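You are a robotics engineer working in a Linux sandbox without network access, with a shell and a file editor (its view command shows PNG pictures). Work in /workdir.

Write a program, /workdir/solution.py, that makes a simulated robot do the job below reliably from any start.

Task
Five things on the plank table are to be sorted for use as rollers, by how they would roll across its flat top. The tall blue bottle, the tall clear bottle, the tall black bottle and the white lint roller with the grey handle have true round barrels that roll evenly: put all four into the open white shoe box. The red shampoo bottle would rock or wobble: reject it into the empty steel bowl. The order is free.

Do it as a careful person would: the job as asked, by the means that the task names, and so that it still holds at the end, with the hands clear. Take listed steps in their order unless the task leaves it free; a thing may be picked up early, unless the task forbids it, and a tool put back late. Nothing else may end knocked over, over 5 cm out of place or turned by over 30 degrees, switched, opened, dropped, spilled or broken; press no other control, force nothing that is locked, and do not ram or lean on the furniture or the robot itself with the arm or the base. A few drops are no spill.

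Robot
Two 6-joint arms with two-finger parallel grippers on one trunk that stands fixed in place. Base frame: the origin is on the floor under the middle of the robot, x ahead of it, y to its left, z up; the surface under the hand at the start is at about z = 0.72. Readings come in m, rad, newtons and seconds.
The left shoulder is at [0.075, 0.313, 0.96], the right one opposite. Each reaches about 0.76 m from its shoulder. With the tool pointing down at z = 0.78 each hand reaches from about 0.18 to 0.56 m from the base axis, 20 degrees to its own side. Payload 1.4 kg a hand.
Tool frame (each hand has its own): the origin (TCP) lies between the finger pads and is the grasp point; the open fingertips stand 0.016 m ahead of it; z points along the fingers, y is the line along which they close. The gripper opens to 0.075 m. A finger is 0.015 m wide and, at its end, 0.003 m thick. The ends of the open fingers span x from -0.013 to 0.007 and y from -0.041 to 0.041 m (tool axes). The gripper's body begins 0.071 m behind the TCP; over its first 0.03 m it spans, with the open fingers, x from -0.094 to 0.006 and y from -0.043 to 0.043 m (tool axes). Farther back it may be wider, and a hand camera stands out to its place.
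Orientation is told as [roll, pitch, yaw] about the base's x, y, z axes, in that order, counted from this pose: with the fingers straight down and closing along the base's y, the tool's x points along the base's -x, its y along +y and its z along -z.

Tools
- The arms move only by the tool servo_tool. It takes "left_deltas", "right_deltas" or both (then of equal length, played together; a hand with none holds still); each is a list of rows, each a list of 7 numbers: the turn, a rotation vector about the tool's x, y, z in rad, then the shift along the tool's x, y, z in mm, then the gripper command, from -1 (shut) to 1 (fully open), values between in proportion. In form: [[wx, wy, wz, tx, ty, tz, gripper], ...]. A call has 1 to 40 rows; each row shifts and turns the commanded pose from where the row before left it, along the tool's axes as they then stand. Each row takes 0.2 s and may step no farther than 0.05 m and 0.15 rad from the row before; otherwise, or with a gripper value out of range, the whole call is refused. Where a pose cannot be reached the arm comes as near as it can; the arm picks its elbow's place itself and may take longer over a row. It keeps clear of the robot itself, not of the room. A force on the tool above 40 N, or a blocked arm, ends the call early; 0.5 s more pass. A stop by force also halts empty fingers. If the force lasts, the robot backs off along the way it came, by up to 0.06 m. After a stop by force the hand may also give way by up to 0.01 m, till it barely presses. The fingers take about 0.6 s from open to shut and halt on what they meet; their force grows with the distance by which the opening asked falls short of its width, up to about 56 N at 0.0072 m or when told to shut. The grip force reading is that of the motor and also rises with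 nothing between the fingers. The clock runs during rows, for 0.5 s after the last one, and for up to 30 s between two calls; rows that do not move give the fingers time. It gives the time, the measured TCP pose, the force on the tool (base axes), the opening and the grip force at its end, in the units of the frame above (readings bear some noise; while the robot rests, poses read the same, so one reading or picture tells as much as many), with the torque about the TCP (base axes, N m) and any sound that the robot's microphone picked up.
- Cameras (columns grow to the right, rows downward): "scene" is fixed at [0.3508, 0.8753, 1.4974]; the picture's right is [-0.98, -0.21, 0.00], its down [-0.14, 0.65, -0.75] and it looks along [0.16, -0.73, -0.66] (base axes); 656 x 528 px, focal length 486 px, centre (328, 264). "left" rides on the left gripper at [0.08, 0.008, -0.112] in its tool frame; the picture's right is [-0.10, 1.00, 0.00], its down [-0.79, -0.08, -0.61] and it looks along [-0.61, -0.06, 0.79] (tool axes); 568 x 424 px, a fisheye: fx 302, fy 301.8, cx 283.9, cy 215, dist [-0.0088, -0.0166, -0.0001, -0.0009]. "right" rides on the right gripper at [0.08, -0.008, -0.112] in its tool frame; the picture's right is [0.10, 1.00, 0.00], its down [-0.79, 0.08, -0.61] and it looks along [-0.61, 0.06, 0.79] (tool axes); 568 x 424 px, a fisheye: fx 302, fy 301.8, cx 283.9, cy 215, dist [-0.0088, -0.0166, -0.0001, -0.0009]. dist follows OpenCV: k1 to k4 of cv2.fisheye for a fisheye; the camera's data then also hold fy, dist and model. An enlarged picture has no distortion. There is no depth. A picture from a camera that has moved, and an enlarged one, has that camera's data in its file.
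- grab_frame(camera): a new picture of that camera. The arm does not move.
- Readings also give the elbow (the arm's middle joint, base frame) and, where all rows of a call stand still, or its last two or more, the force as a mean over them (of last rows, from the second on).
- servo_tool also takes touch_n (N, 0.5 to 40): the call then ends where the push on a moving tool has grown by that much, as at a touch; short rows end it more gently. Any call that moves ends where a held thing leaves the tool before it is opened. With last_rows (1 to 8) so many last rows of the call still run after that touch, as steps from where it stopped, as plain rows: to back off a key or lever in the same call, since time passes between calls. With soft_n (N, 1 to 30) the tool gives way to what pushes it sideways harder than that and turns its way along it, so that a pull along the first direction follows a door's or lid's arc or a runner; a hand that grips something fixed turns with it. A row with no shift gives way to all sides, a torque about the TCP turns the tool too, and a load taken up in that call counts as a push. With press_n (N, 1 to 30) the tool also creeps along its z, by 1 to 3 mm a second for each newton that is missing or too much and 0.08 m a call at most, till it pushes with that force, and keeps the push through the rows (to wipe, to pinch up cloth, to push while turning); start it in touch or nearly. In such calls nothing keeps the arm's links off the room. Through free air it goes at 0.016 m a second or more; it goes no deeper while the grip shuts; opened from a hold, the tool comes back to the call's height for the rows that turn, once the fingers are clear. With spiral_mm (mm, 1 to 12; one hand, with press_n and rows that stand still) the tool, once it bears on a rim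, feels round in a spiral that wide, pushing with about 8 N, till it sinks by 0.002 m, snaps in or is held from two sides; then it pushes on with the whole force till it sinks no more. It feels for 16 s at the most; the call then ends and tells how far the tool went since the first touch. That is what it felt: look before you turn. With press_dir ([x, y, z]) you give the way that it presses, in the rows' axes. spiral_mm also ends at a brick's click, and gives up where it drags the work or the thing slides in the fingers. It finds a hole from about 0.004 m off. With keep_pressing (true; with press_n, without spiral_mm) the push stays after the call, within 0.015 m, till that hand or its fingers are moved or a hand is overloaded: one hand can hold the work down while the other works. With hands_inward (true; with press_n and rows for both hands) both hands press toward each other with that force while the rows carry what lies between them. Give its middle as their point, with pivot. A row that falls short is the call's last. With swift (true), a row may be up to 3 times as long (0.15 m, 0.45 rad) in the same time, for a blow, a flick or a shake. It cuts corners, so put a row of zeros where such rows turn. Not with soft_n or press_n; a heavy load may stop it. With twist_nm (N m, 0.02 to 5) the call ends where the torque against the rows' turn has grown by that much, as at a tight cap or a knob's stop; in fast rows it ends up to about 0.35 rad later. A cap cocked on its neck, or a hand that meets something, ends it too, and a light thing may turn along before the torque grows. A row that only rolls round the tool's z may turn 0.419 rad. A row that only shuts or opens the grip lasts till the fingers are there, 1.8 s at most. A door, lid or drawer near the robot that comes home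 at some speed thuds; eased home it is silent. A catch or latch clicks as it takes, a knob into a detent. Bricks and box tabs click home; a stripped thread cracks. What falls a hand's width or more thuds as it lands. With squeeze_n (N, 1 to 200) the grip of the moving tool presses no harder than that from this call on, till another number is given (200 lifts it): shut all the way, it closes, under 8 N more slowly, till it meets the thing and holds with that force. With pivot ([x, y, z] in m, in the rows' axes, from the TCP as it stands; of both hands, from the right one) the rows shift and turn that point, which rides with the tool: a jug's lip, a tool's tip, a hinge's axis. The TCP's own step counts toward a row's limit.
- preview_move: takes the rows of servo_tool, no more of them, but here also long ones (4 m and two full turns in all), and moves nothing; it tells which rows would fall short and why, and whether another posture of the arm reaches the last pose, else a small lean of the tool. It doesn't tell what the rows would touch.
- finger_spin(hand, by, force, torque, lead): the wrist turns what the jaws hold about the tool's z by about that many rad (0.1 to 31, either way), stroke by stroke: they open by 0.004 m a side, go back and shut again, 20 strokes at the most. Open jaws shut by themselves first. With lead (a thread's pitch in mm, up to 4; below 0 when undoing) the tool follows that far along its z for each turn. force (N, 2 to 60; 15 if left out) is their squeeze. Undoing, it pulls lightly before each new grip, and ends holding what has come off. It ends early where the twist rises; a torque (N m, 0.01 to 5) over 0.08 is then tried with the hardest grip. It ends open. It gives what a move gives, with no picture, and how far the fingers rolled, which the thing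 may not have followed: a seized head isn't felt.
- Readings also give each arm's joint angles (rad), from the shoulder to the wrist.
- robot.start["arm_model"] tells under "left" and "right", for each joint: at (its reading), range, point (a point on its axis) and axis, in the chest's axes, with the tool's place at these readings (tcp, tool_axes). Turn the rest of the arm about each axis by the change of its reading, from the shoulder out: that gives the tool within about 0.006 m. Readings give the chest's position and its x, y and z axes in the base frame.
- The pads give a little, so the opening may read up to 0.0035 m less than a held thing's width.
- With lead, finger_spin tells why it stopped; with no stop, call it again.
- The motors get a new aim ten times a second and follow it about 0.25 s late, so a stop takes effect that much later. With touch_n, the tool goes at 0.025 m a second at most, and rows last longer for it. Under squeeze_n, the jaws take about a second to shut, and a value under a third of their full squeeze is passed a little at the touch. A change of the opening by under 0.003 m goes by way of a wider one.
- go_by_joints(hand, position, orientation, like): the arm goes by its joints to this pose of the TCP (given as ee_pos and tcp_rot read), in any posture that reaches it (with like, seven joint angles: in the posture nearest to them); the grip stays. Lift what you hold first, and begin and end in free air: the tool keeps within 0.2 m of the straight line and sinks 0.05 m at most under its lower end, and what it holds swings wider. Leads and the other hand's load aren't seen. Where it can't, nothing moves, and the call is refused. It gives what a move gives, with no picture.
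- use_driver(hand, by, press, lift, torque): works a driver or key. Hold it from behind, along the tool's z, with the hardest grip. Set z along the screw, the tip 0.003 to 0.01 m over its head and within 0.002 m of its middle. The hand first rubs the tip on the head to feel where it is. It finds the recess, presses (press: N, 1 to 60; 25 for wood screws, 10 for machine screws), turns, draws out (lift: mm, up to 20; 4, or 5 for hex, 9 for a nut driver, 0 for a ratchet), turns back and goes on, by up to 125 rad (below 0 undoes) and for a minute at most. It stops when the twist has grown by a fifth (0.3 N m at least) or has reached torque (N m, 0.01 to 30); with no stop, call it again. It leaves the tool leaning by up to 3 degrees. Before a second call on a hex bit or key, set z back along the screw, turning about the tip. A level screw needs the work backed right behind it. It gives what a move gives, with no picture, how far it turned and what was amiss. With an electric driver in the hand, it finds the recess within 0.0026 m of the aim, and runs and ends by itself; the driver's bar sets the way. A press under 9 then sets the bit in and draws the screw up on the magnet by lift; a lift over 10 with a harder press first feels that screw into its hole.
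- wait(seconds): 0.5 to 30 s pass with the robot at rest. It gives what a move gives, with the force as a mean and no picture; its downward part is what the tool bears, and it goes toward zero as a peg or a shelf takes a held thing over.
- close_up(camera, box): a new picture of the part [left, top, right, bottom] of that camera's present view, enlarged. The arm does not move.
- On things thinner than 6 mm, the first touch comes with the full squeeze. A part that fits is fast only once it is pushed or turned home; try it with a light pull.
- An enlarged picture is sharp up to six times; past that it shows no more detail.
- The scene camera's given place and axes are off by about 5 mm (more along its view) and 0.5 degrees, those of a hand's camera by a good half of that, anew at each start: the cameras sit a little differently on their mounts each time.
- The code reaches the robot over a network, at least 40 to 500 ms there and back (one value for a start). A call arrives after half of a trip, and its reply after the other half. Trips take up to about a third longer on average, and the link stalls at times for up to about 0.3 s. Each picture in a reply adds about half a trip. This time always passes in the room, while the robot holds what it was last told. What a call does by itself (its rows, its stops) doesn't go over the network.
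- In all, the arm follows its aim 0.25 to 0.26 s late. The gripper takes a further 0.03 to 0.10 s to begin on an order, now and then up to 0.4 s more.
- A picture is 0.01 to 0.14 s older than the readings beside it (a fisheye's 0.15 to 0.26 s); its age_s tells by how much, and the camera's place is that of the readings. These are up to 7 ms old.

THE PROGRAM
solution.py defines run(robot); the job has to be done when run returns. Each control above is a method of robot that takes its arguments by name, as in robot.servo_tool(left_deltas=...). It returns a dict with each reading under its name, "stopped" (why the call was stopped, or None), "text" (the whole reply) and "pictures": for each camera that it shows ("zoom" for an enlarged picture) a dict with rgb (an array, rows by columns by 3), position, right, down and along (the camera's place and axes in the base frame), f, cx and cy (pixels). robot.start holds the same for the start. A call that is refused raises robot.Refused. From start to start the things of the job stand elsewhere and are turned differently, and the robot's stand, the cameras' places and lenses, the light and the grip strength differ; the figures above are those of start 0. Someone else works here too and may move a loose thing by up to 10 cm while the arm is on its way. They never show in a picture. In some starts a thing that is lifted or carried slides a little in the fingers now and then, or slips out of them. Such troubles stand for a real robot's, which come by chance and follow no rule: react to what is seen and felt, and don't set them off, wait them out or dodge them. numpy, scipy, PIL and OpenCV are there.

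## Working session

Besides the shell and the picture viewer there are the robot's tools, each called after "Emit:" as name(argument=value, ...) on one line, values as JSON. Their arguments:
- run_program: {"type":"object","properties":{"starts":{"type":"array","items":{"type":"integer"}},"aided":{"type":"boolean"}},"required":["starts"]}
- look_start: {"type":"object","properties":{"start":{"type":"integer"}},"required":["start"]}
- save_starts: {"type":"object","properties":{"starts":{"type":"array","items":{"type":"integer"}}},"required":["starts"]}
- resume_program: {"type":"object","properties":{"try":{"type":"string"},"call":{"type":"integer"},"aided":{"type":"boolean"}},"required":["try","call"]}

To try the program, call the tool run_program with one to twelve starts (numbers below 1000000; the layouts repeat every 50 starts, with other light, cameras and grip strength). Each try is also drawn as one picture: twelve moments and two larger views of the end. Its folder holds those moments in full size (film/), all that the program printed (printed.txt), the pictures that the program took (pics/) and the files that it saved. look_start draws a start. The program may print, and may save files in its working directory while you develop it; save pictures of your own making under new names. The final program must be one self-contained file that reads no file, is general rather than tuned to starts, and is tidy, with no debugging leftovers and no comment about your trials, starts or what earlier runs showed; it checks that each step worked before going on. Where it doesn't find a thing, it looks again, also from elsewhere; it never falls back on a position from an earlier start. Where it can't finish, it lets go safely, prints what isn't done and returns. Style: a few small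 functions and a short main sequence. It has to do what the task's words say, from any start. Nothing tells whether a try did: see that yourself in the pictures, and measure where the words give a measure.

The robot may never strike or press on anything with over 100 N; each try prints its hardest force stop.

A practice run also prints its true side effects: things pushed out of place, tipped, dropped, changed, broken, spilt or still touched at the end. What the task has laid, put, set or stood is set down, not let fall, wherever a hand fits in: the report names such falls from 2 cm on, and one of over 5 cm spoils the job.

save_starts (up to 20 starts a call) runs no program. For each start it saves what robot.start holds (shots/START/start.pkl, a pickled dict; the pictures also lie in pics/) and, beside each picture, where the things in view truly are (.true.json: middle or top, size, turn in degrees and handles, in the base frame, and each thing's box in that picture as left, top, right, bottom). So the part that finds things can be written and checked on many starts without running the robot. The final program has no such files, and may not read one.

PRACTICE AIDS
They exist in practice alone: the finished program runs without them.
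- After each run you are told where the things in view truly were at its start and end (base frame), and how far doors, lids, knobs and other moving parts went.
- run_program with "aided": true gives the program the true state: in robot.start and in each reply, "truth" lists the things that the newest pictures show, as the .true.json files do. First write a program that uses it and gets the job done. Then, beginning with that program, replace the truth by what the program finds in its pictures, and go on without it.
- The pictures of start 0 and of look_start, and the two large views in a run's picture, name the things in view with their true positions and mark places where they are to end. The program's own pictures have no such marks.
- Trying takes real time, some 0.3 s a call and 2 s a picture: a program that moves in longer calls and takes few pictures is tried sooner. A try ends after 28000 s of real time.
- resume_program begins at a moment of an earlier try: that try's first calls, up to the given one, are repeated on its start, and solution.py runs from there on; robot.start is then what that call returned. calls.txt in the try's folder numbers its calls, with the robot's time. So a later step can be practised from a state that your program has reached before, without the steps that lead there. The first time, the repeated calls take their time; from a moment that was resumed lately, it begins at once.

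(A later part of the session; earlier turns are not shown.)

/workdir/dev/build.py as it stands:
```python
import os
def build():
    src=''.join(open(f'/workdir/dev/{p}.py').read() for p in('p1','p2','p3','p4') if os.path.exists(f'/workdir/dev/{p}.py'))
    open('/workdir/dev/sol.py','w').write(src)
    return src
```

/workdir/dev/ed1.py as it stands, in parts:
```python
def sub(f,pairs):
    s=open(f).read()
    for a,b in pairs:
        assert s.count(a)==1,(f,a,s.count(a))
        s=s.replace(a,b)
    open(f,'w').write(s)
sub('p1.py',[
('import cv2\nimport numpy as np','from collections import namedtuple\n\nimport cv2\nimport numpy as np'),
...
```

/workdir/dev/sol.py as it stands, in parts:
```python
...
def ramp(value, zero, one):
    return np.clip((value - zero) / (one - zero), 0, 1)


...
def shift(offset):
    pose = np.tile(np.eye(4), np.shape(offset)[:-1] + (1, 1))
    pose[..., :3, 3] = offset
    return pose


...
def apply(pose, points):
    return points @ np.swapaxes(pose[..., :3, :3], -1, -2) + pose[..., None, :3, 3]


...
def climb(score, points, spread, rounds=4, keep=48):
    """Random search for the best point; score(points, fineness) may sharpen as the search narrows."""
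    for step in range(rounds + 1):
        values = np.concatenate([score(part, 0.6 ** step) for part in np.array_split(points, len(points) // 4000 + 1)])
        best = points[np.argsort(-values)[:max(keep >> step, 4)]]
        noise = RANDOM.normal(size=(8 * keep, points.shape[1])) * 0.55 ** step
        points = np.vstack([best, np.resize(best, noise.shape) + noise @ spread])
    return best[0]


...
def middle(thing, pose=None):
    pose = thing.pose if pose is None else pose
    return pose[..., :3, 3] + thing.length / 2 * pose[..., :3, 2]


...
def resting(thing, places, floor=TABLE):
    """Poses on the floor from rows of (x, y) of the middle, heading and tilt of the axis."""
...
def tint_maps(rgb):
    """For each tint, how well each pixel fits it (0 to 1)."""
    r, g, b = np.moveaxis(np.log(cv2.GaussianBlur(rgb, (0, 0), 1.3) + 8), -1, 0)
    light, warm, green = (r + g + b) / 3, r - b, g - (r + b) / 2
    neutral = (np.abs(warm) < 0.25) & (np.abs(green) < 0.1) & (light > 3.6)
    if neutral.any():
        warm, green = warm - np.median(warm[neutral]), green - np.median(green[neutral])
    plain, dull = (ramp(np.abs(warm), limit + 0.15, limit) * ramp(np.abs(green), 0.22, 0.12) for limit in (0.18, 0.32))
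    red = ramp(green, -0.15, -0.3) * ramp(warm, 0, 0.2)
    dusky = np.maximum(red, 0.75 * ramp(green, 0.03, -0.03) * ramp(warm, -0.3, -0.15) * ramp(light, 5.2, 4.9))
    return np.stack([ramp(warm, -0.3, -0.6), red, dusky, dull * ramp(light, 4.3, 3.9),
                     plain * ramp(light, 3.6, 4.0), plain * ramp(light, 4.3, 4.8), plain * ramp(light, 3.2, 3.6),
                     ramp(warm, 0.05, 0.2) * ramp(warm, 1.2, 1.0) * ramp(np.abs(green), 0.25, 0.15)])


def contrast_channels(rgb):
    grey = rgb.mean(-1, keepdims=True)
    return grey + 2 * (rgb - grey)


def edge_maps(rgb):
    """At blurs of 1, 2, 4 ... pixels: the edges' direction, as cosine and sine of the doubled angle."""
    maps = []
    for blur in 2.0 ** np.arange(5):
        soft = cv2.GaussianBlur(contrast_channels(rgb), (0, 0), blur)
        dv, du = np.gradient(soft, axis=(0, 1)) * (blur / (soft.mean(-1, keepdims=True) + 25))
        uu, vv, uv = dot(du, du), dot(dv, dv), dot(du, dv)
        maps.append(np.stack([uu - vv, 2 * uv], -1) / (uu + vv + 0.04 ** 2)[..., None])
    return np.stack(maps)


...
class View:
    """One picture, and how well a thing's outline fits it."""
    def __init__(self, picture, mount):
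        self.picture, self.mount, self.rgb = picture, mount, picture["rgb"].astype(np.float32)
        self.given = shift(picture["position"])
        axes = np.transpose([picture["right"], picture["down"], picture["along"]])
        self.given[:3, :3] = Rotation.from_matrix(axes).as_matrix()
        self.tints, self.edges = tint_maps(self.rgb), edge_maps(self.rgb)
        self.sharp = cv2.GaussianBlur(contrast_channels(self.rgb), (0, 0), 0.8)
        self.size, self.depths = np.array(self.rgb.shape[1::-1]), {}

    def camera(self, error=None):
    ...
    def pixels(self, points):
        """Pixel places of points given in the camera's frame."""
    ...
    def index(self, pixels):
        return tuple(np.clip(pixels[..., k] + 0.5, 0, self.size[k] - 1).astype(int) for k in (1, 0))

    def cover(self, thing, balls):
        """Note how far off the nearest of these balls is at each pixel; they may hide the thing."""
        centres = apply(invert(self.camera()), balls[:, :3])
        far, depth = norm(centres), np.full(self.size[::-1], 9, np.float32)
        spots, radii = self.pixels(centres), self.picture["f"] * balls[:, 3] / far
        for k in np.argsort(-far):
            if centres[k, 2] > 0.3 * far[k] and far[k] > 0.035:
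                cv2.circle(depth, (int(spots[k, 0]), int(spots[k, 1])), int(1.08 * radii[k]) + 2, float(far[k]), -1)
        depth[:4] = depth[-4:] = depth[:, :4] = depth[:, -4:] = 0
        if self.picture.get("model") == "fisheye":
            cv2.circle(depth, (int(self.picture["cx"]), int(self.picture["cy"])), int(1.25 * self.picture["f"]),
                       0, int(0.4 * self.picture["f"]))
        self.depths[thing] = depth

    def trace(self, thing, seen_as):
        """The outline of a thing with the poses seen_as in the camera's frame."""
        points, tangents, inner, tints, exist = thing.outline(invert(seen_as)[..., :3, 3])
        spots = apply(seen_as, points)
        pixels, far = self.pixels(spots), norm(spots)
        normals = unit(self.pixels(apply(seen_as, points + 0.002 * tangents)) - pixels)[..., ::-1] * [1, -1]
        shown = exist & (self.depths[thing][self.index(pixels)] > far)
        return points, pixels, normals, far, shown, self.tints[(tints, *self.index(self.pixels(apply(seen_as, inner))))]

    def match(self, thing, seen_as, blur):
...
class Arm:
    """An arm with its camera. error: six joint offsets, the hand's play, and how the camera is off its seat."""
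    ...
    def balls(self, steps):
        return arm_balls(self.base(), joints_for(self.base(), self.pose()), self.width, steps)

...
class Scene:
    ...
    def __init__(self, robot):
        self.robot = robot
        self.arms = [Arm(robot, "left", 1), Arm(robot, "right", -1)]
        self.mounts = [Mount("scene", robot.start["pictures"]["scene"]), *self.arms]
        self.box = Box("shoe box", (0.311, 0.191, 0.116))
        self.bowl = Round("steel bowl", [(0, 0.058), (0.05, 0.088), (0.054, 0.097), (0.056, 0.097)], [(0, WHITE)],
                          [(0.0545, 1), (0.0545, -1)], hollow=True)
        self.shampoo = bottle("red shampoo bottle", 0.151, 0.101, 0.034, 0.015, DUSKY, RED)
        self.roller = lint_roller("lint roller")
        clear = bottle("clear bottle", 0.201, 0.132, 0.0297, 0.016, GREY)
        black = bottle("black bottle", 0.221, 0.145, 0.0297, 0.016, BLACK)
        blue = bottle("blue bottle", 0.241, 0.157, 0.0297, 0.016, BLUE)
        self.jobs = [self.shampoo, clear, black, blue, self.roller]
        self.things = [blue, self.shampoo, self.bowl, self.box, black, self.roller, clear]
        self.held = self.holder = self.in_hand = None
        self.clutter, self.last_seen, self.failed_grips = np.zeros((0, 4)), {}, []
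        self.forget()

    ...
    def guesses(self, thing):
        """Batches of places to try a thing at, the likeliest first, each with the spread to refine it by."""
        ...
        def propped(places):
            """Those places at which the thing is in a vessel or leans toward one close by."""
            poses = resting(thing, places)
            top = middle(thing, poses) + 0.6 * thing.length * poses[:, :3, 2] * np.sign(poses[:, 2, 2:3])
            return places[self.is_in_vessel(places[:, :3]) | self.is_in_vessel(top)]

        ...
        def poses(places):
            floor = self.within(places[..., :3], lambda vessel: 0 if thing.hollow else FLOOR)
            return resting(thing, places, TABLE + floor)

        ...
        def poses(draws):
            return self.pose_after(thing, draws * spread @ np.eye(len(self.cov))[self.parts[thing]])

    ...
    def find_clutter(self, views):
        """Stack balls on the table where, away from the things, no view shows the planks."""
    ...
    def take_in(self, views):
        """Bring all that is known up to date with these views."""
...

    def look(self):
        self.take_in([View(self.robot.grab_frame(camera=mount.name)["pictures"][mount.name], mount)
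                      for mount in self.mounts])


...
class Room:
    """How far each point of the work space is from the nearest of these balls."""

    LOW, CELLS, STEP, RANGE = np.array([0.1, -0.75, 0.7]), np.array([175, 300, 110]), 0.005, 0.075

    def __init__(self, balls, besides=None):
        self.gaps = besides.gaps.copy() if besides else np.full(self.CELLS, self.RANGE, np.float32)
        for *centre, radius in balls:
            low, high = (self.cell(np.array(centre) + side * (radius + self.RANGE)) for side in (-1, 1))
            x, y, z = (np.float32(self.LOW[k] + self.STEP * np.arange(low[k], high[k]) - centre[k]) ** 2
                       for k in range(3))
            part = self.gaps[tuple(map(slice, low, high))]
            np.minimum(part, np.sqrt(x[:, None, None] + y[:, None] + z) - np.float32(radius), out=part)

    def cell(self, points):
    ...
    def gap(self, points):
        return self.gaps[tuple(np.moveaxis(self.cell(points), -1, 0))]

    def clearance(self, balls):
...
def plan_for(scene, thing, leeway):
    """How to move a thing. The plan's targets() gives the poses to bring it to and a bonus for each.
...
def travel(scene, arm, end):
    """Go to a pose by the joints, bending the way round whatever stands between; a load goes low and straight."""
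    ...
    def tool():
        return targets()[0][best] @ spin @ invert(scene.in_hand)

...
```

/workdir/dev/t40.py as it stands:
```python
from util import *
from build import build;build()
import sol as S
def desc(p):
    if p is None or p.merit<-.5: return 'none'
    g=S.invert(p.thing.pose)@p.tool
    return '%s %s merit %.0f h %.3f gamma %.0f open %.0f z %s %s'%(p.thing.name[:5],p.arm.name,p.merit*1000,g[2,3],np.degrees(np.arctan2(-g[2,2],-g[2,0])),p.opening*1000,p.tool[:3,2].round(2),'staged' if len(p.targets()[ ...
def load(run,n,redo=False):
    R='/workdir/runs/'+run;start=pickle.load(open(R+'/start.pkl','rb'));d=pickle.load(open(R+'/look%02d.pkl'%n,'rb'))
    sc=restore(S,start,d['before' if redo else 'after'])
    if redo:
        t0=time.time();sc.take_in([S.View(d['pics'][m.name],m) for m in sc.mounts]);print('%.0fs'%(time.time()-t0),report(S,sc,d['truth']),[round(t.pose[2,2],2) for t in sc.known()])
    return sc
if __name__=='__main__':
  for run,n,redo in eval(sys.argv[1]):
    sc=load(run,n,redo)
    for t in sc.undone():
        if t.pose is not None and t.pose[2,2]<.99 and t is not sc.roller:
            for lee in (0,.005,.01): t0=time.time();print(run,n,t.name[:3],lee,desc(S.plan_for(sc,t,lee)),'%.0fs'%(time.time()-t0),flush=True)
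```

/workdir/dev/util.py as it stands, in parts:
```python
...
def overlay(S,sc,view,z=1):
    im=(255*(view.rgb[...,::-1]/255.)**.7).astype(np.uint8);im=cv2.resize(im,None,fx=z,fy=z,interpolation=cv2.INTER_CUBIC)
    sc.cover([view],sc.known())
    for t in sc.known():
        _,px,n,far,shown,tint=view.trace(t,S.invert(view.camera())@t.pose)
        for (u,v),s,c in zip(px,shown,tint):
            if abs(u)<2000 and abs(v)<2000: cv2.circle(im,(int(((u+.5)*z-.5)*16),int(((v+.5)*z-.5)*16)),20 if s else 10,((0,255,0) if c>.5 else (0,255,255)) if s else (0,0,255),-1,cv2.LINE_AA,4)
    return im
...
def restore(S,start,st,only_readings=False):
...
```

View /workdir/runs/023_start30/film.png

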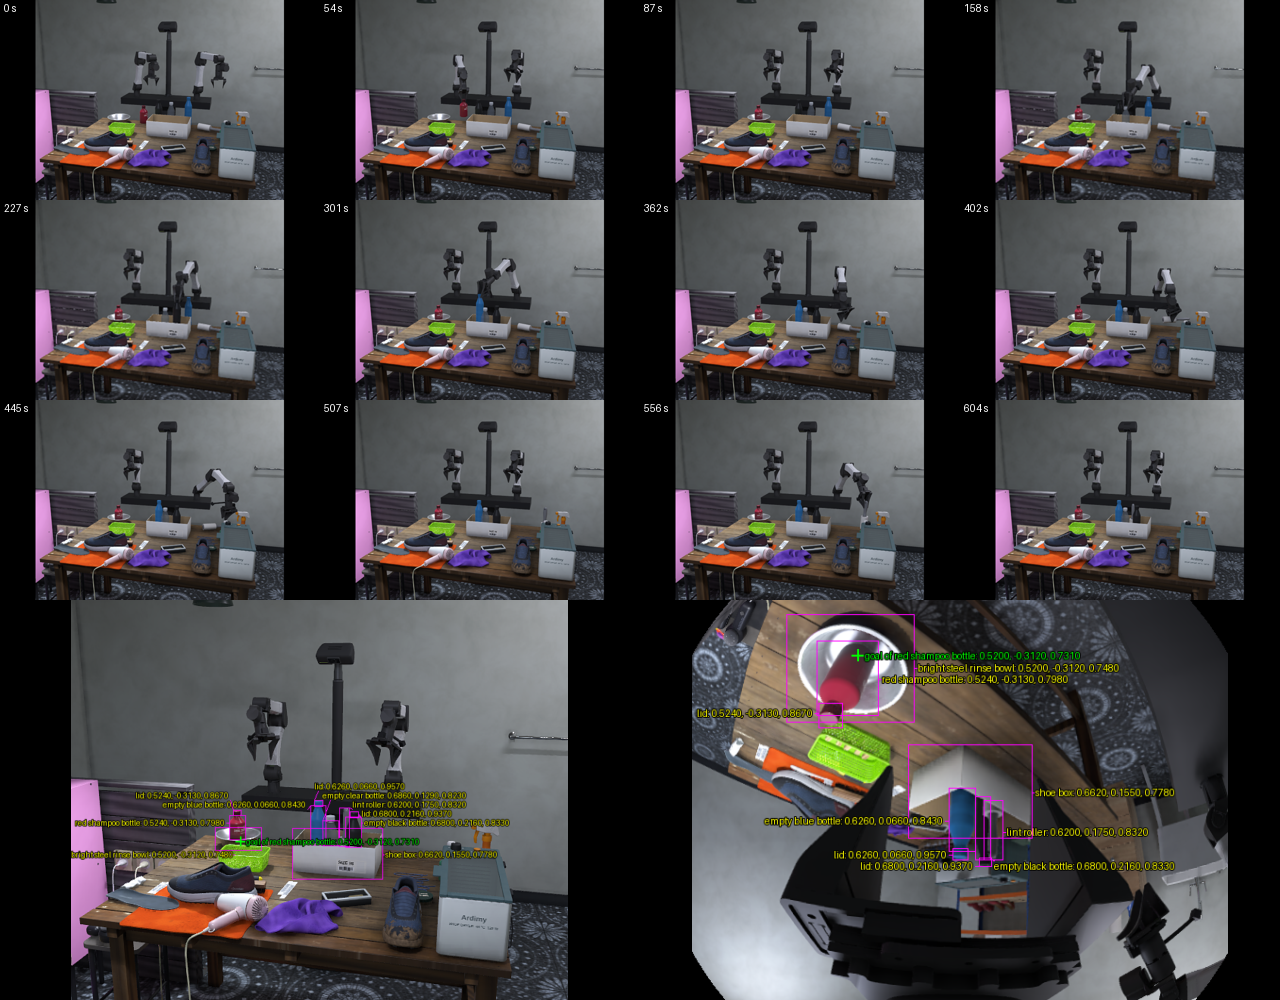

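```bash
cd /workdir/dev; export OMP_NUM_THREADS=1; cat > t43.py <<'EOF'
import resource,tracemalloc
from t40 import *
def rss(): return resource.getrusage(0).ru_maxrss//1024
print('imports',rss())
R='/workdir/runs/017_start73';start=pickle.load(open(R+'/start.pkl','rb'));d=pickle.load(open(R+'/look00.pkl','rb'))
sc=restore(S,start,d['before']);tracemalloc.start()
def step(n,f):
    tracemalloc.reset_peak();r=f();c,p=tracemalloc.get_traced_memory();print(n,'now %d peak %d rss %d'%(c/1e6,p/1e6,rss()),flush=True);return r
V=step('views',lambda:[S.View(d['pics'][m.name],m) for m in sc.mounts])
step('take_in',lambda:sc.take_in(V))
step('guesses',lambda:sc.guesses(sc.roller) and 0)
step('clutter',lambda:sc.find_clutter(V))
for t in sc.jobs[:2]+[sc.roller]: p=step('plan '+t.name,lambda:S.plan_for(sc,t,0))
sc.robot.servo_tool=None;S.Arm.follow=lambda *a:None
step('travel',lambda:S.travel(sc,p.arm,p.tool@S.shift(-.07*S.Z)))
EOF
python3 t43.py
```

```text
imports 77
views now 112 peak 151 rss 259
take_in now 139 peak 250 rss 372
guesses now 139 peak 217 rss 372
clutter now 139 peak 168 rss 372
plan red shampoo bottle now 139 peak 255 rss 372
plan clear bottle now 139 peak 255 rss 372
plan lint roller now 139 peak 255 rss 372
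travel now 139 peak 242 rss 372
```

```bash
cd /workdir/dev; cp ../solution.py old6/solution_023.py; cat > ed7.py <<'EOF'
exec(open('ed1.py').read().split("sub('p1.py'")[0])
sub('p1.py',[
('len(points) // 4000 + 1','len(points) // 300 + 1'),
('''        self.picture, self.mount, self.rgb = picture, mount, picture["rgb"].astype(np.float32)
''','''        self.picture, self.mount, rgb = picture, mount, picture["rgb"].astype(np.float32)
'''),
('''        self.tints, self.edges = tint_maps(self.rgb), edge_maps(self.rgb)
        self.sharp = cv2.GaussianBlur(contrast_channels(self.rgb), (0, 0), 0.8)
        self.size, self.depths = np.array(self.rgb.shape[1::-1]), {}
''','''        self.tints, self.edges = tint_maps(rgb), edge_maps(rgb)
        self.sharp = cv2.GaussianBlur(contrast_channels(rgb), (0, 0), 0.8)
        self.size, self.depths = np.array(rgb.shape[1::-1]), {}
'''),
('''ramp(np.abs(green), 0.25, 0.15)])''','''ramp(np.abs(green), 0.25, 0.15)], dtype=np.float16)'''),
('for blur in 2.0 ** np.arange(5):','for blur in (1, 2, 4, 8, 16):'),
('''        maps.append(np.stack([uu - vv, 2 * uv], -1) / (uu + vv + 0.04 ** 2)[..., None])''',
 '''        maps.append(np.float16(np.stack([uu - vv, 2 * uv], -1) / (uu + vv + 0.04 ** 2)[..., None]))'''),
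('self.depths[thing] = depth','self.depths[thing] = np.float16(depth)'),
('''        return points, pixels, normals, far, shown, self.tints[(tints, *self.index(self.pixels(apply(seen_as, inner))))]
''','''        tinted = self.tints[(tints, *self.index(self.pixels(apply(seen_as, inner))))]
        return points, pixels, normals, far, shown, np.float32(tinted)
'''),
])
sub('p2.py',[
('''            poses = resting(thing, places)
            top = middle(thing, poses) + 0.6 * thing.length * poses[:, :3, 2] * np.sign(poses[:, 2, 2:3])
''','''            x, y, heading, tilt = places.T
            out = 0.6 * thing.length * np.sin(tilt) * np.sign(np.cos(tilt))
            top = np.column_stack([x + out * np.cos(heading), y + out * np.sin(heading), 0 * x])
'''),
('''    def look(self):
''','''    def look(self):
        self.views = []
'''),
('''        self.clutter, self.last_seen, self.failed_grips = np.zeros((0, 4)), {}, []
''','''        self.clutter, self.views, self.last_seen, self.failed_grips = np.zeros((0, 4)), [], {}, []
'''),
])
sub('p3.py',[
('''nearest of these balls."""''','''nearest of these balls, kept in whole mm."""'''),
('np.full(self.CELLS, self.RANGE, np.float32)','np.full(self.CELLS, 1000 * self.RANGE, np.int8)'),
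('''            np.minimum(part, np.sqrt(x[:, None, None] + y[:, None] + z) - np.float32(radius), out=part)
''','''            gaps = np.sqrt(x[:, None, None] + y[:, None] + z) - np.float32(radius)
            np.minimum(part, np.rint(1000 * gaps), out=part, casting="unsafe")
'''),
('-1, 0))]\n','-1, 0))] / 1000\n'),
])
sub('util.py',[('view.rgb[...,::-1]','view.picture["rgb"][...,::-1]')])
EOF
python3 ed7.py; export OMP_NUM_THREADS=1; time python3 t43.py; awk 'length>120' sol.py; python3 -c "import numpy;print(numpy.__version__)"
```

```text
imports 77
views now 39 peak 68 rss 159
take_in now 53 peak 82 rss 175
guesses now 53 peak 76 rss 175
clutter now 53 peak 65 rss 175
plan red shampoo bottle now 53 peak 83 rss 175
plan clear bottle now 53 peak 87 rss 179
plan lint roller now 53 peak 117 rss 209
travel now 53 peak 99 rss 209
2.3.5
real	1m7.476s
user	1m5.382s
sys	0m0.673s
```

```bash
cd /workdir/dev; ls; wc -l p1.py p2.py p3.py p4.py; cat mk.py; cat t31.py | head -60; cat t9.py | head -60
```

```text
b0.txt
b1.txt
base.py
build.py
c0.txt
c1.txt
cal.py
calls.py
cam0.pkl
cam1.pkl
cams.pkl
dr.py
e1.py
e2.py
ed1.py
ed2.py
ed3.py
ed4.py
ed5.py
ed6.py
ed7.py
hack.py
kin.py
lg.py
m1.png
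m2.png
m3.png
mk.py
mont.py
mv.py
o1.txt
o2.txt
old1
old2
old3
old4
old5
old6
p1.py
p2.py
p3.py
p4.py
r0.txt
r1.txt
rep
s0.txt
s1.txt
show.py
smoke.py
sol.py
sol_b.py
sol_old.py
summ.py
t1.py
t10.py
t11.py
t12.py
t13.py
t14.py
t15.py
t16.py
t17.py
t18.py
t19.py
t2.py
t20.py
t21.py
t22.py
t23.py
t24.py
t25.py
t26.py
t27.py
t28.py
t29.py
t3.py
t30.py
t31.py
t32.py
t33.py
t34.py
t35.py
t36.py
t4.py
t40.py
t41.py
t42.py
t43.py
t5.py
t6.py
t7.py
t8.py
t9.py
t9.txt
util.py
wrap.py
  412 p1.py
  415 p2.py
  221 p3.py
  163 p4.py
 1211 total
import sys
from build import build
src=build()
if 'clean' not in sys.argv: src+=open('/workdir/dev/wrap.py').read()
for f in sys.argv[1:]:
    if f.endswith('.py'): src+=open(f).read()
open('/workdir/solution.py','w').write(src)
# full sequential replay: t31.py module k n [pattern]
from util import *
import importlib,glob
from build import build;build()
S=importlib.import_module(sys.argv[1]);k,n=int(sys.argv[2]),int(sys.argv[3])
for e in sys.argv[5:]: exec(e)
for R in sorted(glob.glob('/workdir/runs/'+sys.argv[4]))[k::n]:
    start=pickle.load(open(R+'/start.pkl','rb'));sc=S.Scene(Fake(start));by={t.name:t for t in sc.things};rec=[];old=None
    for f in sorted(glob.glob(R+'/look*.pkl'),key=lambda f:int(f.split('look')[1][:-4]))[:48]:
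        d=pickle.load(open(f,'rb'));b=d['before'];T=d['truth']
        if b['held'] and not sc.held:
            if by[b['held']].pose is None: break
            sc.hold({a.name:a for a in sc.arms}[b['holder']],by[b['held']])
        if sc.held and not b['held']:
            t=sc.held;sc.held=None;P=b['poses'][t.name]
            if P is None: t.pose=None
            else: sc.place(t,S.shift((sc.box.pose-b['poses']['shoe box'])[:3,3])@P)
        for a in sc.arms:
            for key in('reading','width','aim','opening'): setattr(a,key,b['mounts'][a.name][key])
        pre=[a.pose() for a in sc.arms];box=sc.box.pose;ends={t:S.ends(t) for t in sc.known(but=sc.held)}
        sc.take_in([S.View(d['pics'][m.name],m) for m in sc.mounts])
        E={t.name:(S.middle(t)-T[NAMES.get(t.name,t.name)]['centre'])*1000 if t.pose is not None else np.full(3,99) for t in sc.things if NAMES.get(t.name,t.name) in T}
        jump=max([0]+[1000*S.norm(S.ends(t)-p).max() for t,p in ends.items() if t.pose is not None])
        corr=max([0]+[1000*S.norm((a.pose()-p)[:3,3]-(sc.box.pose-box)[:3,3]) for a,p in zip(sc.arms,pre) if box is not None and sc.box.pose is not None])
        rec.append(dict(n=f[-6:-4],tag=d['tag'],E=E,jump=jump,corr=corr,held=sc.held and sc.held.name,err=[a.error.copy() for a in sc.arms]))
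    pickle.dump(rec,open('rep/%s_%s.pkl'%(sys.argv[1],R.split('/')[-1]),'wb'))
    G=np.array([np.median(list(r['E'].values()),0)[:2] for r in rec])
    rel=np.array([max(np.abs(e[:2]-g).max() for nme,e in r['E'].items() if nme!=r['held']) for r,g in zip(rec,G)])
    hz=np.array([r['E'][r['held']][2] for r in rec if r['tag']=='set_down' and r['held'] in r['E']])
    print(R[-11:],'gauge max %d end %s'%(S.norm(G).max(),G[-1].round()),'rel med %.1f max %d'%(np.median(rel),rel.max()),'corr med %.1f'%np.median([r['corr'] for r in rec]),[(r['n'],int(r['corr'])) for r in rec if r['corr']>8],'jumps',[(r['n'],int(r['jump'])) for r in rec if r['jump']>9],'hz',hz.round(),flush=True)
from util import *
from build import build;build()
import sol as S
def park(side): return S.shift([.28,.28*side,1.07])@S.turn(S.Z,.14-.57*side)@S.turn(S.Y,np.pi-.45)
def setup(s):
    d=pickle.load(open(f'/workdir/shots/{s}/start.pkl','rb'));T=truth_of(s)
    sc=S.Scene(Fake(d))
    for a in sc.arms: a.reading=park(a.side)
    for t in sc.things: t.pose=true_pose(S,t,T[NAMES.get(t.name,t.name)])
    b=sc.box.pose[:3,3];sc.table=(b[0]-.26,b[1]-.045)
    sc.clutter=np.array([[b[0]+.043,b[1]+.42,z,.045] for z in(.76,.8,.84)]+[[b[0]+.09+dx,b[1]-.35+dy,.76,.025] for dx in np.arange(-.04,.05,.02) for dy in np.arange(-.07,.08,.02)])
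    return sc
def do(sc,m,t,arm,tool,op,st):
    grip=S.invert(t.pose)@tool
    goals,bonus=st();st=None if len(goals) in(9,44) else 1
    tools,mm=S.access(sc,sc.room(arm,t),arm,t,goals,grip[None],[op])
    k=S.merit(mm,bonus).argmax();t.pose=goals[k]
    g=np.degrees(np.arctan2(-grip[2,2],-grip[2,0]))%360
    return '%s %s g%d %2d/%2d%s'%(t.name[:3],arm.name[0],round(g if g<300 else g-360),m*1000,mm[k,0]*1000,'' if st is None else ' T%d'%t.pose[2,2].round())
def play(sc):
    out=[]
    for k in range(10):
        left=sc.undone()
        if not left: break
        try: out.append(do(sc,*S.choose(sc,left,0)))
        except (S.Setback,TypeError) as e: out.append('FAIL');break
    return ' | '.join(out)
if __name__=='__main__':
  for s in eval(sys.argv[1]):
    t0=time.time();o=play(setup(s))
    print('%2d %2ds'%(s,time.time()-t0),o,flush=True)
```

```bash
cd /workdir/dev; cat p1.py
```

```text
"""Put three tall bottles and a lint roller into the shoe box, and the shampoo into the bowl.

The things are found by fitting their outlines to the pictures of all three cameras; the same
fit tells how far each arm truly is from its readings. Poses are 4 x 4 matrices in the base
frame, and most functions take whole arrays of them.
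"""
from collections import namedtuple

import cv2
import numpy as np
from scipy.spatial.transform import Rotation

TABLE, TABLE_WIDTH = 0.72, 1.26
FLOOR = 0.003  # the thickness of the box's and the bowl's floor
AREA = (0.28, 0.92, -0.68, 0.68)  # the ranges of x and y in which things are looked for
X, Y, Z = np.eye(3)
RANDOM = np.random.default_rng(0)


# ---------------------------------------------------------------- geometry

def dot(a, b):
    return np.einsum("...i,...i->...", a, b)


def norm(a):
    return np.sqrt(dot(a, a))


def unit(a):
    return a / (norm(a)[..., None] + 1e-9)


def ramp(value, zero, one):
    return np.clip((value - zero) / (one - zero), 0, 1)


def grid(*axes):
    return np.stack(np.meshgrid(*axes, indexing="ij"), -1).reshape(-1, len(axes))


def shift(offset):
    pose = np.tile(np.eye(4), np.shape(offset)[:-1] + (1, 1))
    pose[..., :3, 3] = offset
    return pose


def turn(axis, angle=1.0):
    vector = np.asarray(angle)[..., None] * axis
    pose = shift(0 * vector)
    pose[..., :3, :3] = Rotation.from_rotvec(vector.reshape(-1, 3)).as_matrix().reshape(pose[..., :3, :3].shape)
    return pose


def apply(pose, points):
    return points @ np.swapaxes(pose[..., :3, :3], -1, -2) + pose[..., None, :3, 3]


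def invert(pose):
    back = shift(-np.einsum("...ji,...j->...i", pose[..., :3, :3], pose[..., :3, 3]))
    back[..., :3, :3] = np.swapaxes(pose[..., :3, :3], -1, -2)
    return back


def nudge(pose, twist):
    """The pose turned about its own origin by twist[:3] and shifted by twist[3:] (base axes)."""
    moved = turn(twist[..., :3]) @ pose
    moved[..., :3, 3] = pose[..., :3, 3] + twist[..., 3:]
    return moved


def twist_between(start, end):
    rotation = end[..., :3, :3] @ np.swapaxes(start[..., :3, :3], -1, -2)
    return np.concatenate([Rotation.from_matrix(rotation).as_rotvec(), end[..., :3, 3] - start[..., :3, 3]], -1)


def apart(start, end):
    """How far two poses are apart, a radian counting as 0.1 m."""
    return norm(twist_between(start, end) * np.repeat([0.1, 1], 3))


def climb(score, points, spread, rounds=4, keep=48):
    """Random search for the best point; score(points, fineness) may sharpen as the search narrows."""
    for step in range(rounds + 1):
        values = np.concatenate([score(part, 0.6 ** step) for part in np.array_split(points, len(points) // 300 + 1)])
        best = points[np.argsort(-values)[:max(keep >> step, 4)]]
        noise = RANDOM.normal(size=(8 * keep, points.shape[1])) * 0.55 ** step
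        points = np.vstack([best, np.resize(best, noise.shape) + noise @ spread])
    return best[0]


# ---------------------------------------------------------------- the things

BLUE, RED, DUSKY, BLACK, GREY, WHITE, PLAIN, BROWN = range(8)
FIRM, GENTLE = 200, 14  # limits to the squeeze in N: none, and one that a thin-walled bottle bears


class Round:
    """A body of revolution about its z axis, with the origin under its foot.

    profile: (height, radius) from foot to top; tints: (height it begins at, tint);
    rims: (height, +1 or -1) of the circles that face up or down;
    holds: {height to grip it at: squeeze}, the first of them the only one used while it stands.
    """

    def __init__(self, name, profile, tints, rims, holds=None, hollow=False):
        self.name, self.holds, self.hollow, self.pose = name, holds, hollow, None
        self.heights, self.radii = np.array(profile).T
        self.length, self.width = self.heights[-1], self.radii.max()
        along = np.arange(0.012, self.length - 0.003, self.length / 17)
        slope = (self.radius(along + 0.002) - self.radius(along - 0.002)) / 0.004
        sides = [(h, s, side, 0) for h, s in zip(along, slope) for side in (-1, 1) if abs(s) < 1.2 and not hollow]
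        arcs = [(h, 0, 2.7 * ((k + 0.5) / count - 0.5), end) for h, end in rims
                for count in [min(int(self.radius(h) / 0.005) + 2, 15)] for k in range(count)]
        self.marks = np.array(sides + arcs).T
        self.tints = np.array([[tint for start, tint in tints if start <= h][-1] for h in self.marks[0]])
        steps = np.arange(0.012, self.length, 0.016)
        self.balls = np.array([(0, 0, h, self.radius(h)) for h in steps])
        if hollow:
            self.balls = np.array([(r * np.cos(a), r * np.sin(a), h - 0.008, 0.01) for a in np.arange(0, 6.28, 0.14)
                                   for h in (0.025, 0.04, self.length) for r in [self.radius(h) - 0.008]])

    def radius(self, height):
        return np.interp(height, self.heights, self.radii)

    def squeeze(self, height):
        return self.holds[min(self.holds, key=lambda hold: abs(hold - height))]

    def outline(self, eye):
        """Seen from eye (own frame): outline points, their tangents, points just inside, tints, and which exist."""
        height, slope, angle, end = self.marks
        radius, over = self.radius(height), eye[..., 2:] - height
        cos = np.where(end, 0, (radius + slope * over) / (norm(eye[..., :2])[..., None] + 1e-6))
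        angle = np.where(end, angle + np.pi * (end * over > 0), angle * np.arccos(np.clip(cos, -1, 1)))
        angle = angle + np.arctan2(eye[..., 1:2], eye[..., :1])
        out = np.stack([np.cos(angle), np.sin(angle), 0 * angle], -1)
        points = height[:, None] * Z + radius[:, None] * out
        tangents = np.where(end[:, None], out[..., [1, 0, 2]] * [-1, 1, 0], Z + slope[:, None] * out)
        return points, tangents, points - 0.007 * out - 0.004 * end[:, None] * Z, self.tints, np.abs(cos) < 0.9

    def contains(self, point):
        return norm(point[..., :2] - self.pose[:2, 3]) < 0.75 * self.width


class Box:
    """An open box with the origin under the middle of its floor."""

    hollow, heights, radii = True, 0.0, 0.0

    def __init__(self, name, size):
        self.name, self.pose, self.length = name, None, size[2]
        self.half = np.array(size[:2]) / 2 - 0.002
        marks, balls = [], []
        for out in (X, Y, -X, -Y):
            along = np.cross(Z, out)
            wall, reach = out * (np.abs(out[:2]) @ self.half), np.abs(along[:2]) @ self.half
            for s in np.linspace(-0.9, 0.9, int(reach / 0.014)) * reach:
                marks.append((wall + s * along + self.length * Z, along, -Z, out, 0 * Z))
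            for s in np.linspace(-0.85, 0.85, int(reach / 0.025)) * reach:
                marks.append((wall + 0.002 * out + s * along, along, Z, out, out))
            for side, h in grid([-1, 1], [0.025, 0.06, 0.095]):
                marks.append((wall + 0.002 * out + side * (reach + 0.002) * along + h * Z, Z, -side * along, out, out))
            balls += [(*(wall + s * along + h * Z), 0.005) for s, h in
                      grid(np.arange(-reach, reach, 0.009), np.linspace(0.004, self.length - 0.004, 13))]
        self.marks, self.balls = np.swapaxes(marks, 0, 1), np.array(balls)

    def outline(self, eye):
        points, tangents, inward, out, face = self.marks
        sight = eye[..., None, :] - points
        return (points + 0 * sight, tangents + 0 * sight, points + 0.012 * inward + 0 * sight,
                np.where(dot(sight, out) > 0, PLAIN, BROWN), dot(sight, face) >= 0.03 * norm(face))

    def contains(self, point):
        return (np.abs((point - self.pose[:3, 3]) @ self.pose[:3, :2]) < self.half).all(-1)


def bottle(name, height, shoulder, radius, cap, *tints):
    profile = [(0, radius - 0.003), (0.005, radius), (shoulder, radius), (height - 0.025, 0.0135),
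               (height - 0.0215, 0.0135), (height - 0.021, cap), (height, cap)]
    holds = {height - 0.011: FIRM}
    if 2 * radius < OPEN - 0.012:
        holds.update({shoulder - 0.03: GENTLE, 0.045: GENTLE})
    return Round(name, profile, [(0, tints[0]), (0.06, tints[-1])], [(0.001, -1), (height, 1)], holds)


def lint_roller(name):
    profile = [(0, 0.0245), (0.001, 0.0255), (0.1, 0.0255), (0.1001, 0.0155), (0.125, 0.0108), (0.14, 0.0115),
               (0.165, 0.0135), (0.19, 0.0145), (0.207, 0.012), (0.214, 0.007), (0.217, 0.002)]
    rims = [(0.001, -1), (0.1, 1), (0.2155, 1)]
    return Round(name, profile, [(0, PLAIN), (0.003, WHITE), (0.099, PLAIN)], rims, {0.178: FIRM, 0.065: FIRM})


def middle(thing, pose=None):
    pose = thing.pose if pose is None else pose
    return pose[..., :3, 3] + thing.length / 2 * pose[..., :3, 2]


def ends(thing):
    return apply(thing.pose, np.array([0 * Z, thing.length * Z]))


def resting(thing, places, floor=TABLE):
    """Poses on the floor from rows of (x, y) of the middle, heading and tilt of the axis."""
    tilt = places[..., 3:]
    pose = turn(Z, places[..., 2]) @ turn(Y, tilt[..., 0])
    pose[..., :2, 3] = places[..., :2] - thing.length / 2 * pose[..., :2, 2]
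    pose[..., 2, 3] = floor + (thing.radii * np.abs(np.sin(tilt)) - thing.heights * np.cos(tilt)).max(-1)
    return pose


def balls_of(thing, pose):
    """The thing's bulk as balls (x, y, z, radius)."""
    centres = apply(pose, thing.balls[:, :3])
    return np.concatenate([centres, 0 * centres[..., :1] + thing.balls[:, 3:]], -1)


# ---------------------------------------------------------------- the arms' build

LINKS = [((0, 0, 0), Z), ((0.02, 0, 0), Y), ((0, 0, 0.264), Y),
         ((0, 0, 0.2522), Y), ((0, 0, 0.074), -X), ((0, 0, 0), Z)]
TCP = np.array([0.044, 0, 0.1662])
LIMITS = np.array([(-1.6, 1.6), (-1.4, 2.0), (0.38, 2.76), (-1.28, 1.76), (-1.4, 1.4), (-1.95, 1.95)])
DOWN = np.array([0, 0.47, 1.63, 1.04, 0, 0])
OPEN = 0.075


def chain(base, joints):
    """The frames of the six joints and of the tool."""
    frames = [shift(base)]
    for k, (offset, axis) in enumerate(LINKS):
        frames.append(frames[-1] @ shift(offset) @ turn(axis, joints[..., k]))
    return frames[1:] + [frames[-1] @ shift(TCP)]


def joints_for(base, pose):
    wrist = pose[..., :3, 3] - pose[..., :3, :3] @ TCP - base
    out, x, z = unit(wrist * [1, 1, 0]), pose[..., :3, 0], pose[..., :3, 2]
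    pitch = np.arctan2(dot(z, out), z[..., 2]) % (2 * np.pi)
    shoulder, upper, fore, hand = (norm(np.array(offset)) for offset, _ in LINKS[1:5])
    far, high = dot(wrist, out) - shoulder - hand * np.sin(pitch), wrist[..., 2] - hand * np.cos(pitch)
    bend = np.arccos(np.clip((far ** 2 + high ** 2 - upper ** 2 - fore ** 2) / (2 * upper * fore), -1, 1))
    lift = np.arctan2(far, high) - np.arctan2(fore * np.sin(bend), upper + fore * np.cos(bend))
    under = np.cos(pitch)[..., None] * out - np.sin(pitch)[..., None] * Z
    return np.stack([np.arctan2(out[..., 1], out[..., 0]), lift, bend, pitch - lift - bend,
                     np.arcsin(np.clip(dot(z, np.cross(Z, out)), -1, 1)),
                     np.arctan2(dot(np.cross(under, x), z), dot(under, x))], -1)


def slack(joints):
    """The least angle by which a joint is clear of its limits."""
    return np.minimum(joints - LIMITS[:, 0], LIMITS[:, 1] - joints).min(-1)


def finger_balls(opening, steps):
    """The fingers as balls (x, y, z, radius) in the tool's frame."""
    corners = np.array([(-0.001, 0.001, 0.01, 0.007), (-0.003, 0.006, -0.06, 0.011),
                        (-0.003, 0.024, -0.058, 0.011), (-0.086, 0.005, -0.064, 0.011)]) + [0, opening / 2, 0, 0]
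    shares = grid(*[range(steps + 1)] * 4)
    finger = shares[shares.sum(1) == steps] @ corners / steps
    return np.vstack([finger, finger * [1, -1, 1, 1]])


def hand_balls(steps):
    body = [(x, y, -0.087, 0.02) for x, y in grid(np.linspace(-0.012, -0.076, steps), np.linspace(-0.03, 0.03, steps))]
    motor = [(-0.044, 0, z, 0.034) for z in (-0.12, -0.155, -0.19)]
    camera = [(0.01, 0, -0.117, 0.009), (0.034, 0, -0.116, 0.009), (0.056, 0, -0.115, 0.009), (0.084, 0, -0.117, 0.021)]
    return np.vstack([body, motor, camera])


def arm_balls(base, joints, opening, steps=3):
    frames = chain(base, joints)
    along = np.linspace(0, 0.26, 2 * steps)
    parts = [(frames[6], finger_balls(opening, steps)), (frames[6], hand_balls(steps)),
             (frames[3], np.array([(0, 0, 0, 0.042), (-0.05, 0, 0.074, 0.042)])),
             (frames[2], np.array([(-0.05 + 0.19 * s, 0, s, 0.038) for s in along])),
             (frames[1], np.array([(0, 0, s, 0.04) for s in along]))]
    centres = np.concatenate([apply(frame, balls[:, :3]) for frame, balls in parts], -2)
    return np.concatenate([centres, 0 * centres[..., :1] + np.vstack([balls[:, 3:] for _, balls in parts])], -1)


# ---------------------------------------------------------------- pictures

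def tint_maps(rgb):
    """For each tint, how well each pixel fits it (0 to 1)."""
    r, g, b = np.moveaxis(np.log(cv2.GaussianBlur(rgb, (0, 0), 1.3) + 8), -1, 0)
    light, warm, green = (r + g + b) / 3, r - b, g - (r + b) / 2
    neutral = (np.abs(warm) < 0.25) & (np.abs(green) < 0.1) & (light > 3.6)
    if neutral.any():
        warm, green = warm - np.median(warm[neutral]), green - np.median(green[neutral])
    plain, dull = (ramp(np.abs(warm), limit + 0.15, limit) * ramp(np.abs(green), 0.22, 0.12) for limit in (0.18, 0.32))
    red = ramp(green, -0.15, -0.3) * ramp(warm, 0, 0.2)
    dusky = np.maximum(red, 0.75 * ramp(green, 0.03, -0.03) * ramp(warm, -0.3, -0.15) * ramp(light, 5.2, 4.9))
    return np.stack([ramp(warm, -0.3, -0.6), red, dusky, dull * ramp(light, 4.3, 3.9),
                     plain * ramp(light, 3.6, 4.0), plain * ramp(light, 4.3, 4.8), plain * ramp(light, 3.2, 3.6),
                     ramp(warm, 0.05, 0.2) * ramp(warm, 1.2, 1.0) * ramp(np.abs(green), 0.25, 0.15)], dtype=np.float16)


def contrast_channels(rgb):
    grey = rgb.mean(-1, keepdims=True)
    return grey + 2 * (rgb - grey)


def edge_maps(rgb):
    """At blurs of 1, 2, 4 ... pixels: the edges' direction, as cosine and sine of the doubled angle."""
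    maps = []
    for blur in (1, 2, 4, 8, 16):
        soft = cv2.GaussianBlur(contrast_channels(rgb), (0, 0), blur)
        dv, du = np.gradient(soft, axis=(0, 1)) * (blur / (soft.mean(-1, keepdims=True) + 25))
        uu, vv, uv = dot(du, du), dot(dv, dv), dot(du, dv)
        maps.append(np.float16(np.stack([uu - vv, 2 * uv], -1) / (uu + vv + 0.04 ** 2)[..., None]))
    return np.stack(maps)


class Mount:
    """What carries the scene camera. error is how far it is off its given place."""

    SPREAD, DRIFT, KEEP = np.array([0.006] * 3 + [0.004] * 3), np.full(6, 0.0003), np.ones(6)

    def __init__(self, name, picture):
        self.name, self.anchor, self.error = name, shift(picture["position"]), np.zeros(6)

    def correction(self, error):
        return nudge(self.anchor, error) @ invert(self.anchor)


class View:
    """One picture, and how well a thing's outline fits it."""

    def __init__(self, picture, mount):
        self.picture, self.mount, rgb = picture, mount, picture["rgb"].astype(np.float32)
        self.given = shift(picture["position"])
        axes = np.transpose([picture["right"], picture["down"], picture["along"]])
        self.given[:3, :3] = Rotation.from_matrix(axes).as_matrix()
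        self.tints, self.edges = tint_maps(rgb), edge_maps(rgb)
        self.sharp = cv2.GaussianBlur(contrast_channels(rgb), (0, 0), 0.8)
        self.size, self.depths = np.array(rgb.shape[1::-1]), {}

    def camera(self, error=None):
        return self.mount.correction(self.mount.error if error is None else error) @ self.given

    def pixels(self, points):
        """Pixel places of points given in the camera's frame."""
        lens, points = self.picture, points.astype(np.float32)
        scale = 1 / np.maximum(points[..., 2], 1e-3)
        if lens.get("model") == "fisheye":
            off = norm(points[..., :2]) + 1e-9
            angle = np.arctan2(off, points[..., 2])
            bent = np.polyval(np.float32([*lens["dist"][::-1], 1]), np.minimum(angle, 1.2) ** 2)
            scale = angle * bent / off
        focal = np.float32([lens["f"], lens.get("fy", lens["f"])])
        return points[..., :2] * scale[..., None] * focal + np.float32([lens["cx"] - 0.5, lens["cy"] - 0.5])

    def index(self, pixels):
        return tuple(np.clip(pixels[..., k] + 0.5, 0, self.size[k] - 1).astype(int) for k in (1, 0))

    def cover(self, thing, balls):
        """Note how far off the nearest of these balls is at each pixel; they may hide the thing."""
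        centres = apply(invert(self.camera()), balls[:, :3])
        far, depth = norm(centres), np.full(self.size[::-1], 9, np.float32)
        spots, radii = self.pixels(centres), self.picture["f"] * balls[:, 3] / far
        for k in np.argsort(-far):
            if centres[k, 2] > 0.3 * far[k] and far[k] > 0.035:
                cv2.circle(depth, (int(spots[k, 0]), int(spots[k, 1])), int(1.08 * radii[k]) + 2, float(far[k]), -1)
        depth[:4] = depth[-4:] = depth[:, :4] = depth[:, -4:] = 0
        if self.picture.get("model") == "fisheye":
            cv2.circle(depth, (int(self.picture["cx"]), int(self.picture["cy"])), int(1.25 * self.picture["f"]),
                       0, int(0.4 * self.picture["f"]))
        self.depths[thing] = np.float16(depth)

    def trace(self, thing, seen_as):
        """The outline of a thing with the poses seen_as in the camera's frame."""
        points, tangents, inner, tints, exist = thing.outline(invert(seen_as)[..., :3, 3])
        spots = apply(seen_as, points)
        pixels, far = self.pixels(spots), norm(spots)
        normals = unit(self.pixels(apply(seen_as, points + 0.002 * tangents)) - pixels)[..., ::-1] * [1, -1]
        shown = exist & (self.depths[thing][self.index(pixels)] > far)
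        tinted = self.tints[(tints, *self.index(self.pixels(apply(seen_as, inner))))]
        return points, pixels, normals, far, shown, np.float32(tinted)

    def match(self, thing, seen_as, blur):
        """How many outline points are in sight, and how many of them lie on an edge of the right tint."""
        _, pixels, normals, far, shown, tinted = self.trace(thing, seen_as)
        level = np.clip(np.log2(blur * self.picture["f"] / far) + 0.5, 0, 4).astype(int)
        edge = self.edges[(level, *self.index(pixels))]
        edge = edge[..., 0] * (normals[..., 0] ** 2 - normals[..., 1] ** 2) + edge[..., 1] * 2 * normals.prod(-1)
        return np.stack([shown.sum(-1), (shown * tinted * (0.25 + 0.75 * edge)).sum(-1)]) / shown.shape[-1]

    def misses(self, thing, seen_as, reach):
        """Outline points, their normals, how many pixels along these the nearest edge lies, and weights."""
        points, pixels, normals, far, shown, tinted = self.trace(thing, seen_as)
        reach = np.clip(reach * self.picture["f"] / far, 250 * reach + 1.5, 1500 * reach + 2)
        steps = np.linspace(-1, 1, 33)
        line = pixels[:, None] + (reach[:, None] * steps)[..., None] * normals[:, None]
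        ahead, behind = (cv2.remap(self.sharp, np.float32(line + side * normals[:, None]), None, cv2.INTER_LINEAR)
                         for side in (0.8, -0.8))
        rise = norm(ahead - behind)
        best = (rise * (1 - 0.5 * steps ** 2)).argmax(1)
        strength = (rise / ((ahead + behind).mean(-1) / 2 + 25))[np.arange(len(best)), best]
        weights = shown * (0.15 + 0.85 * tinted) * ramp(strength, 0.04, 0.2) * (1 - steps[best] ** 2) ** 2
        variance = 2.5 ** 2 + (0.0012 * self.picture["f"] / far) ** 2
        return points, normals * shown[:, None], reach * steps[best], weights / variance


def tally(views, thing, poses, blur):
    """The shares of the outline that are in sight and that fit, summed over the views."""
    return sum(view.match(thing, invert(view.camera()) @ poses, blur) for view in views)


def evidence(views, thing, poses, blur):
    """Above 0 where the pictures speak for the thing at these poses, below 0 where they speak against."""
    shown, matched = tally(views, thing, poses, blur)
    return matched - 0.35 * shown
```

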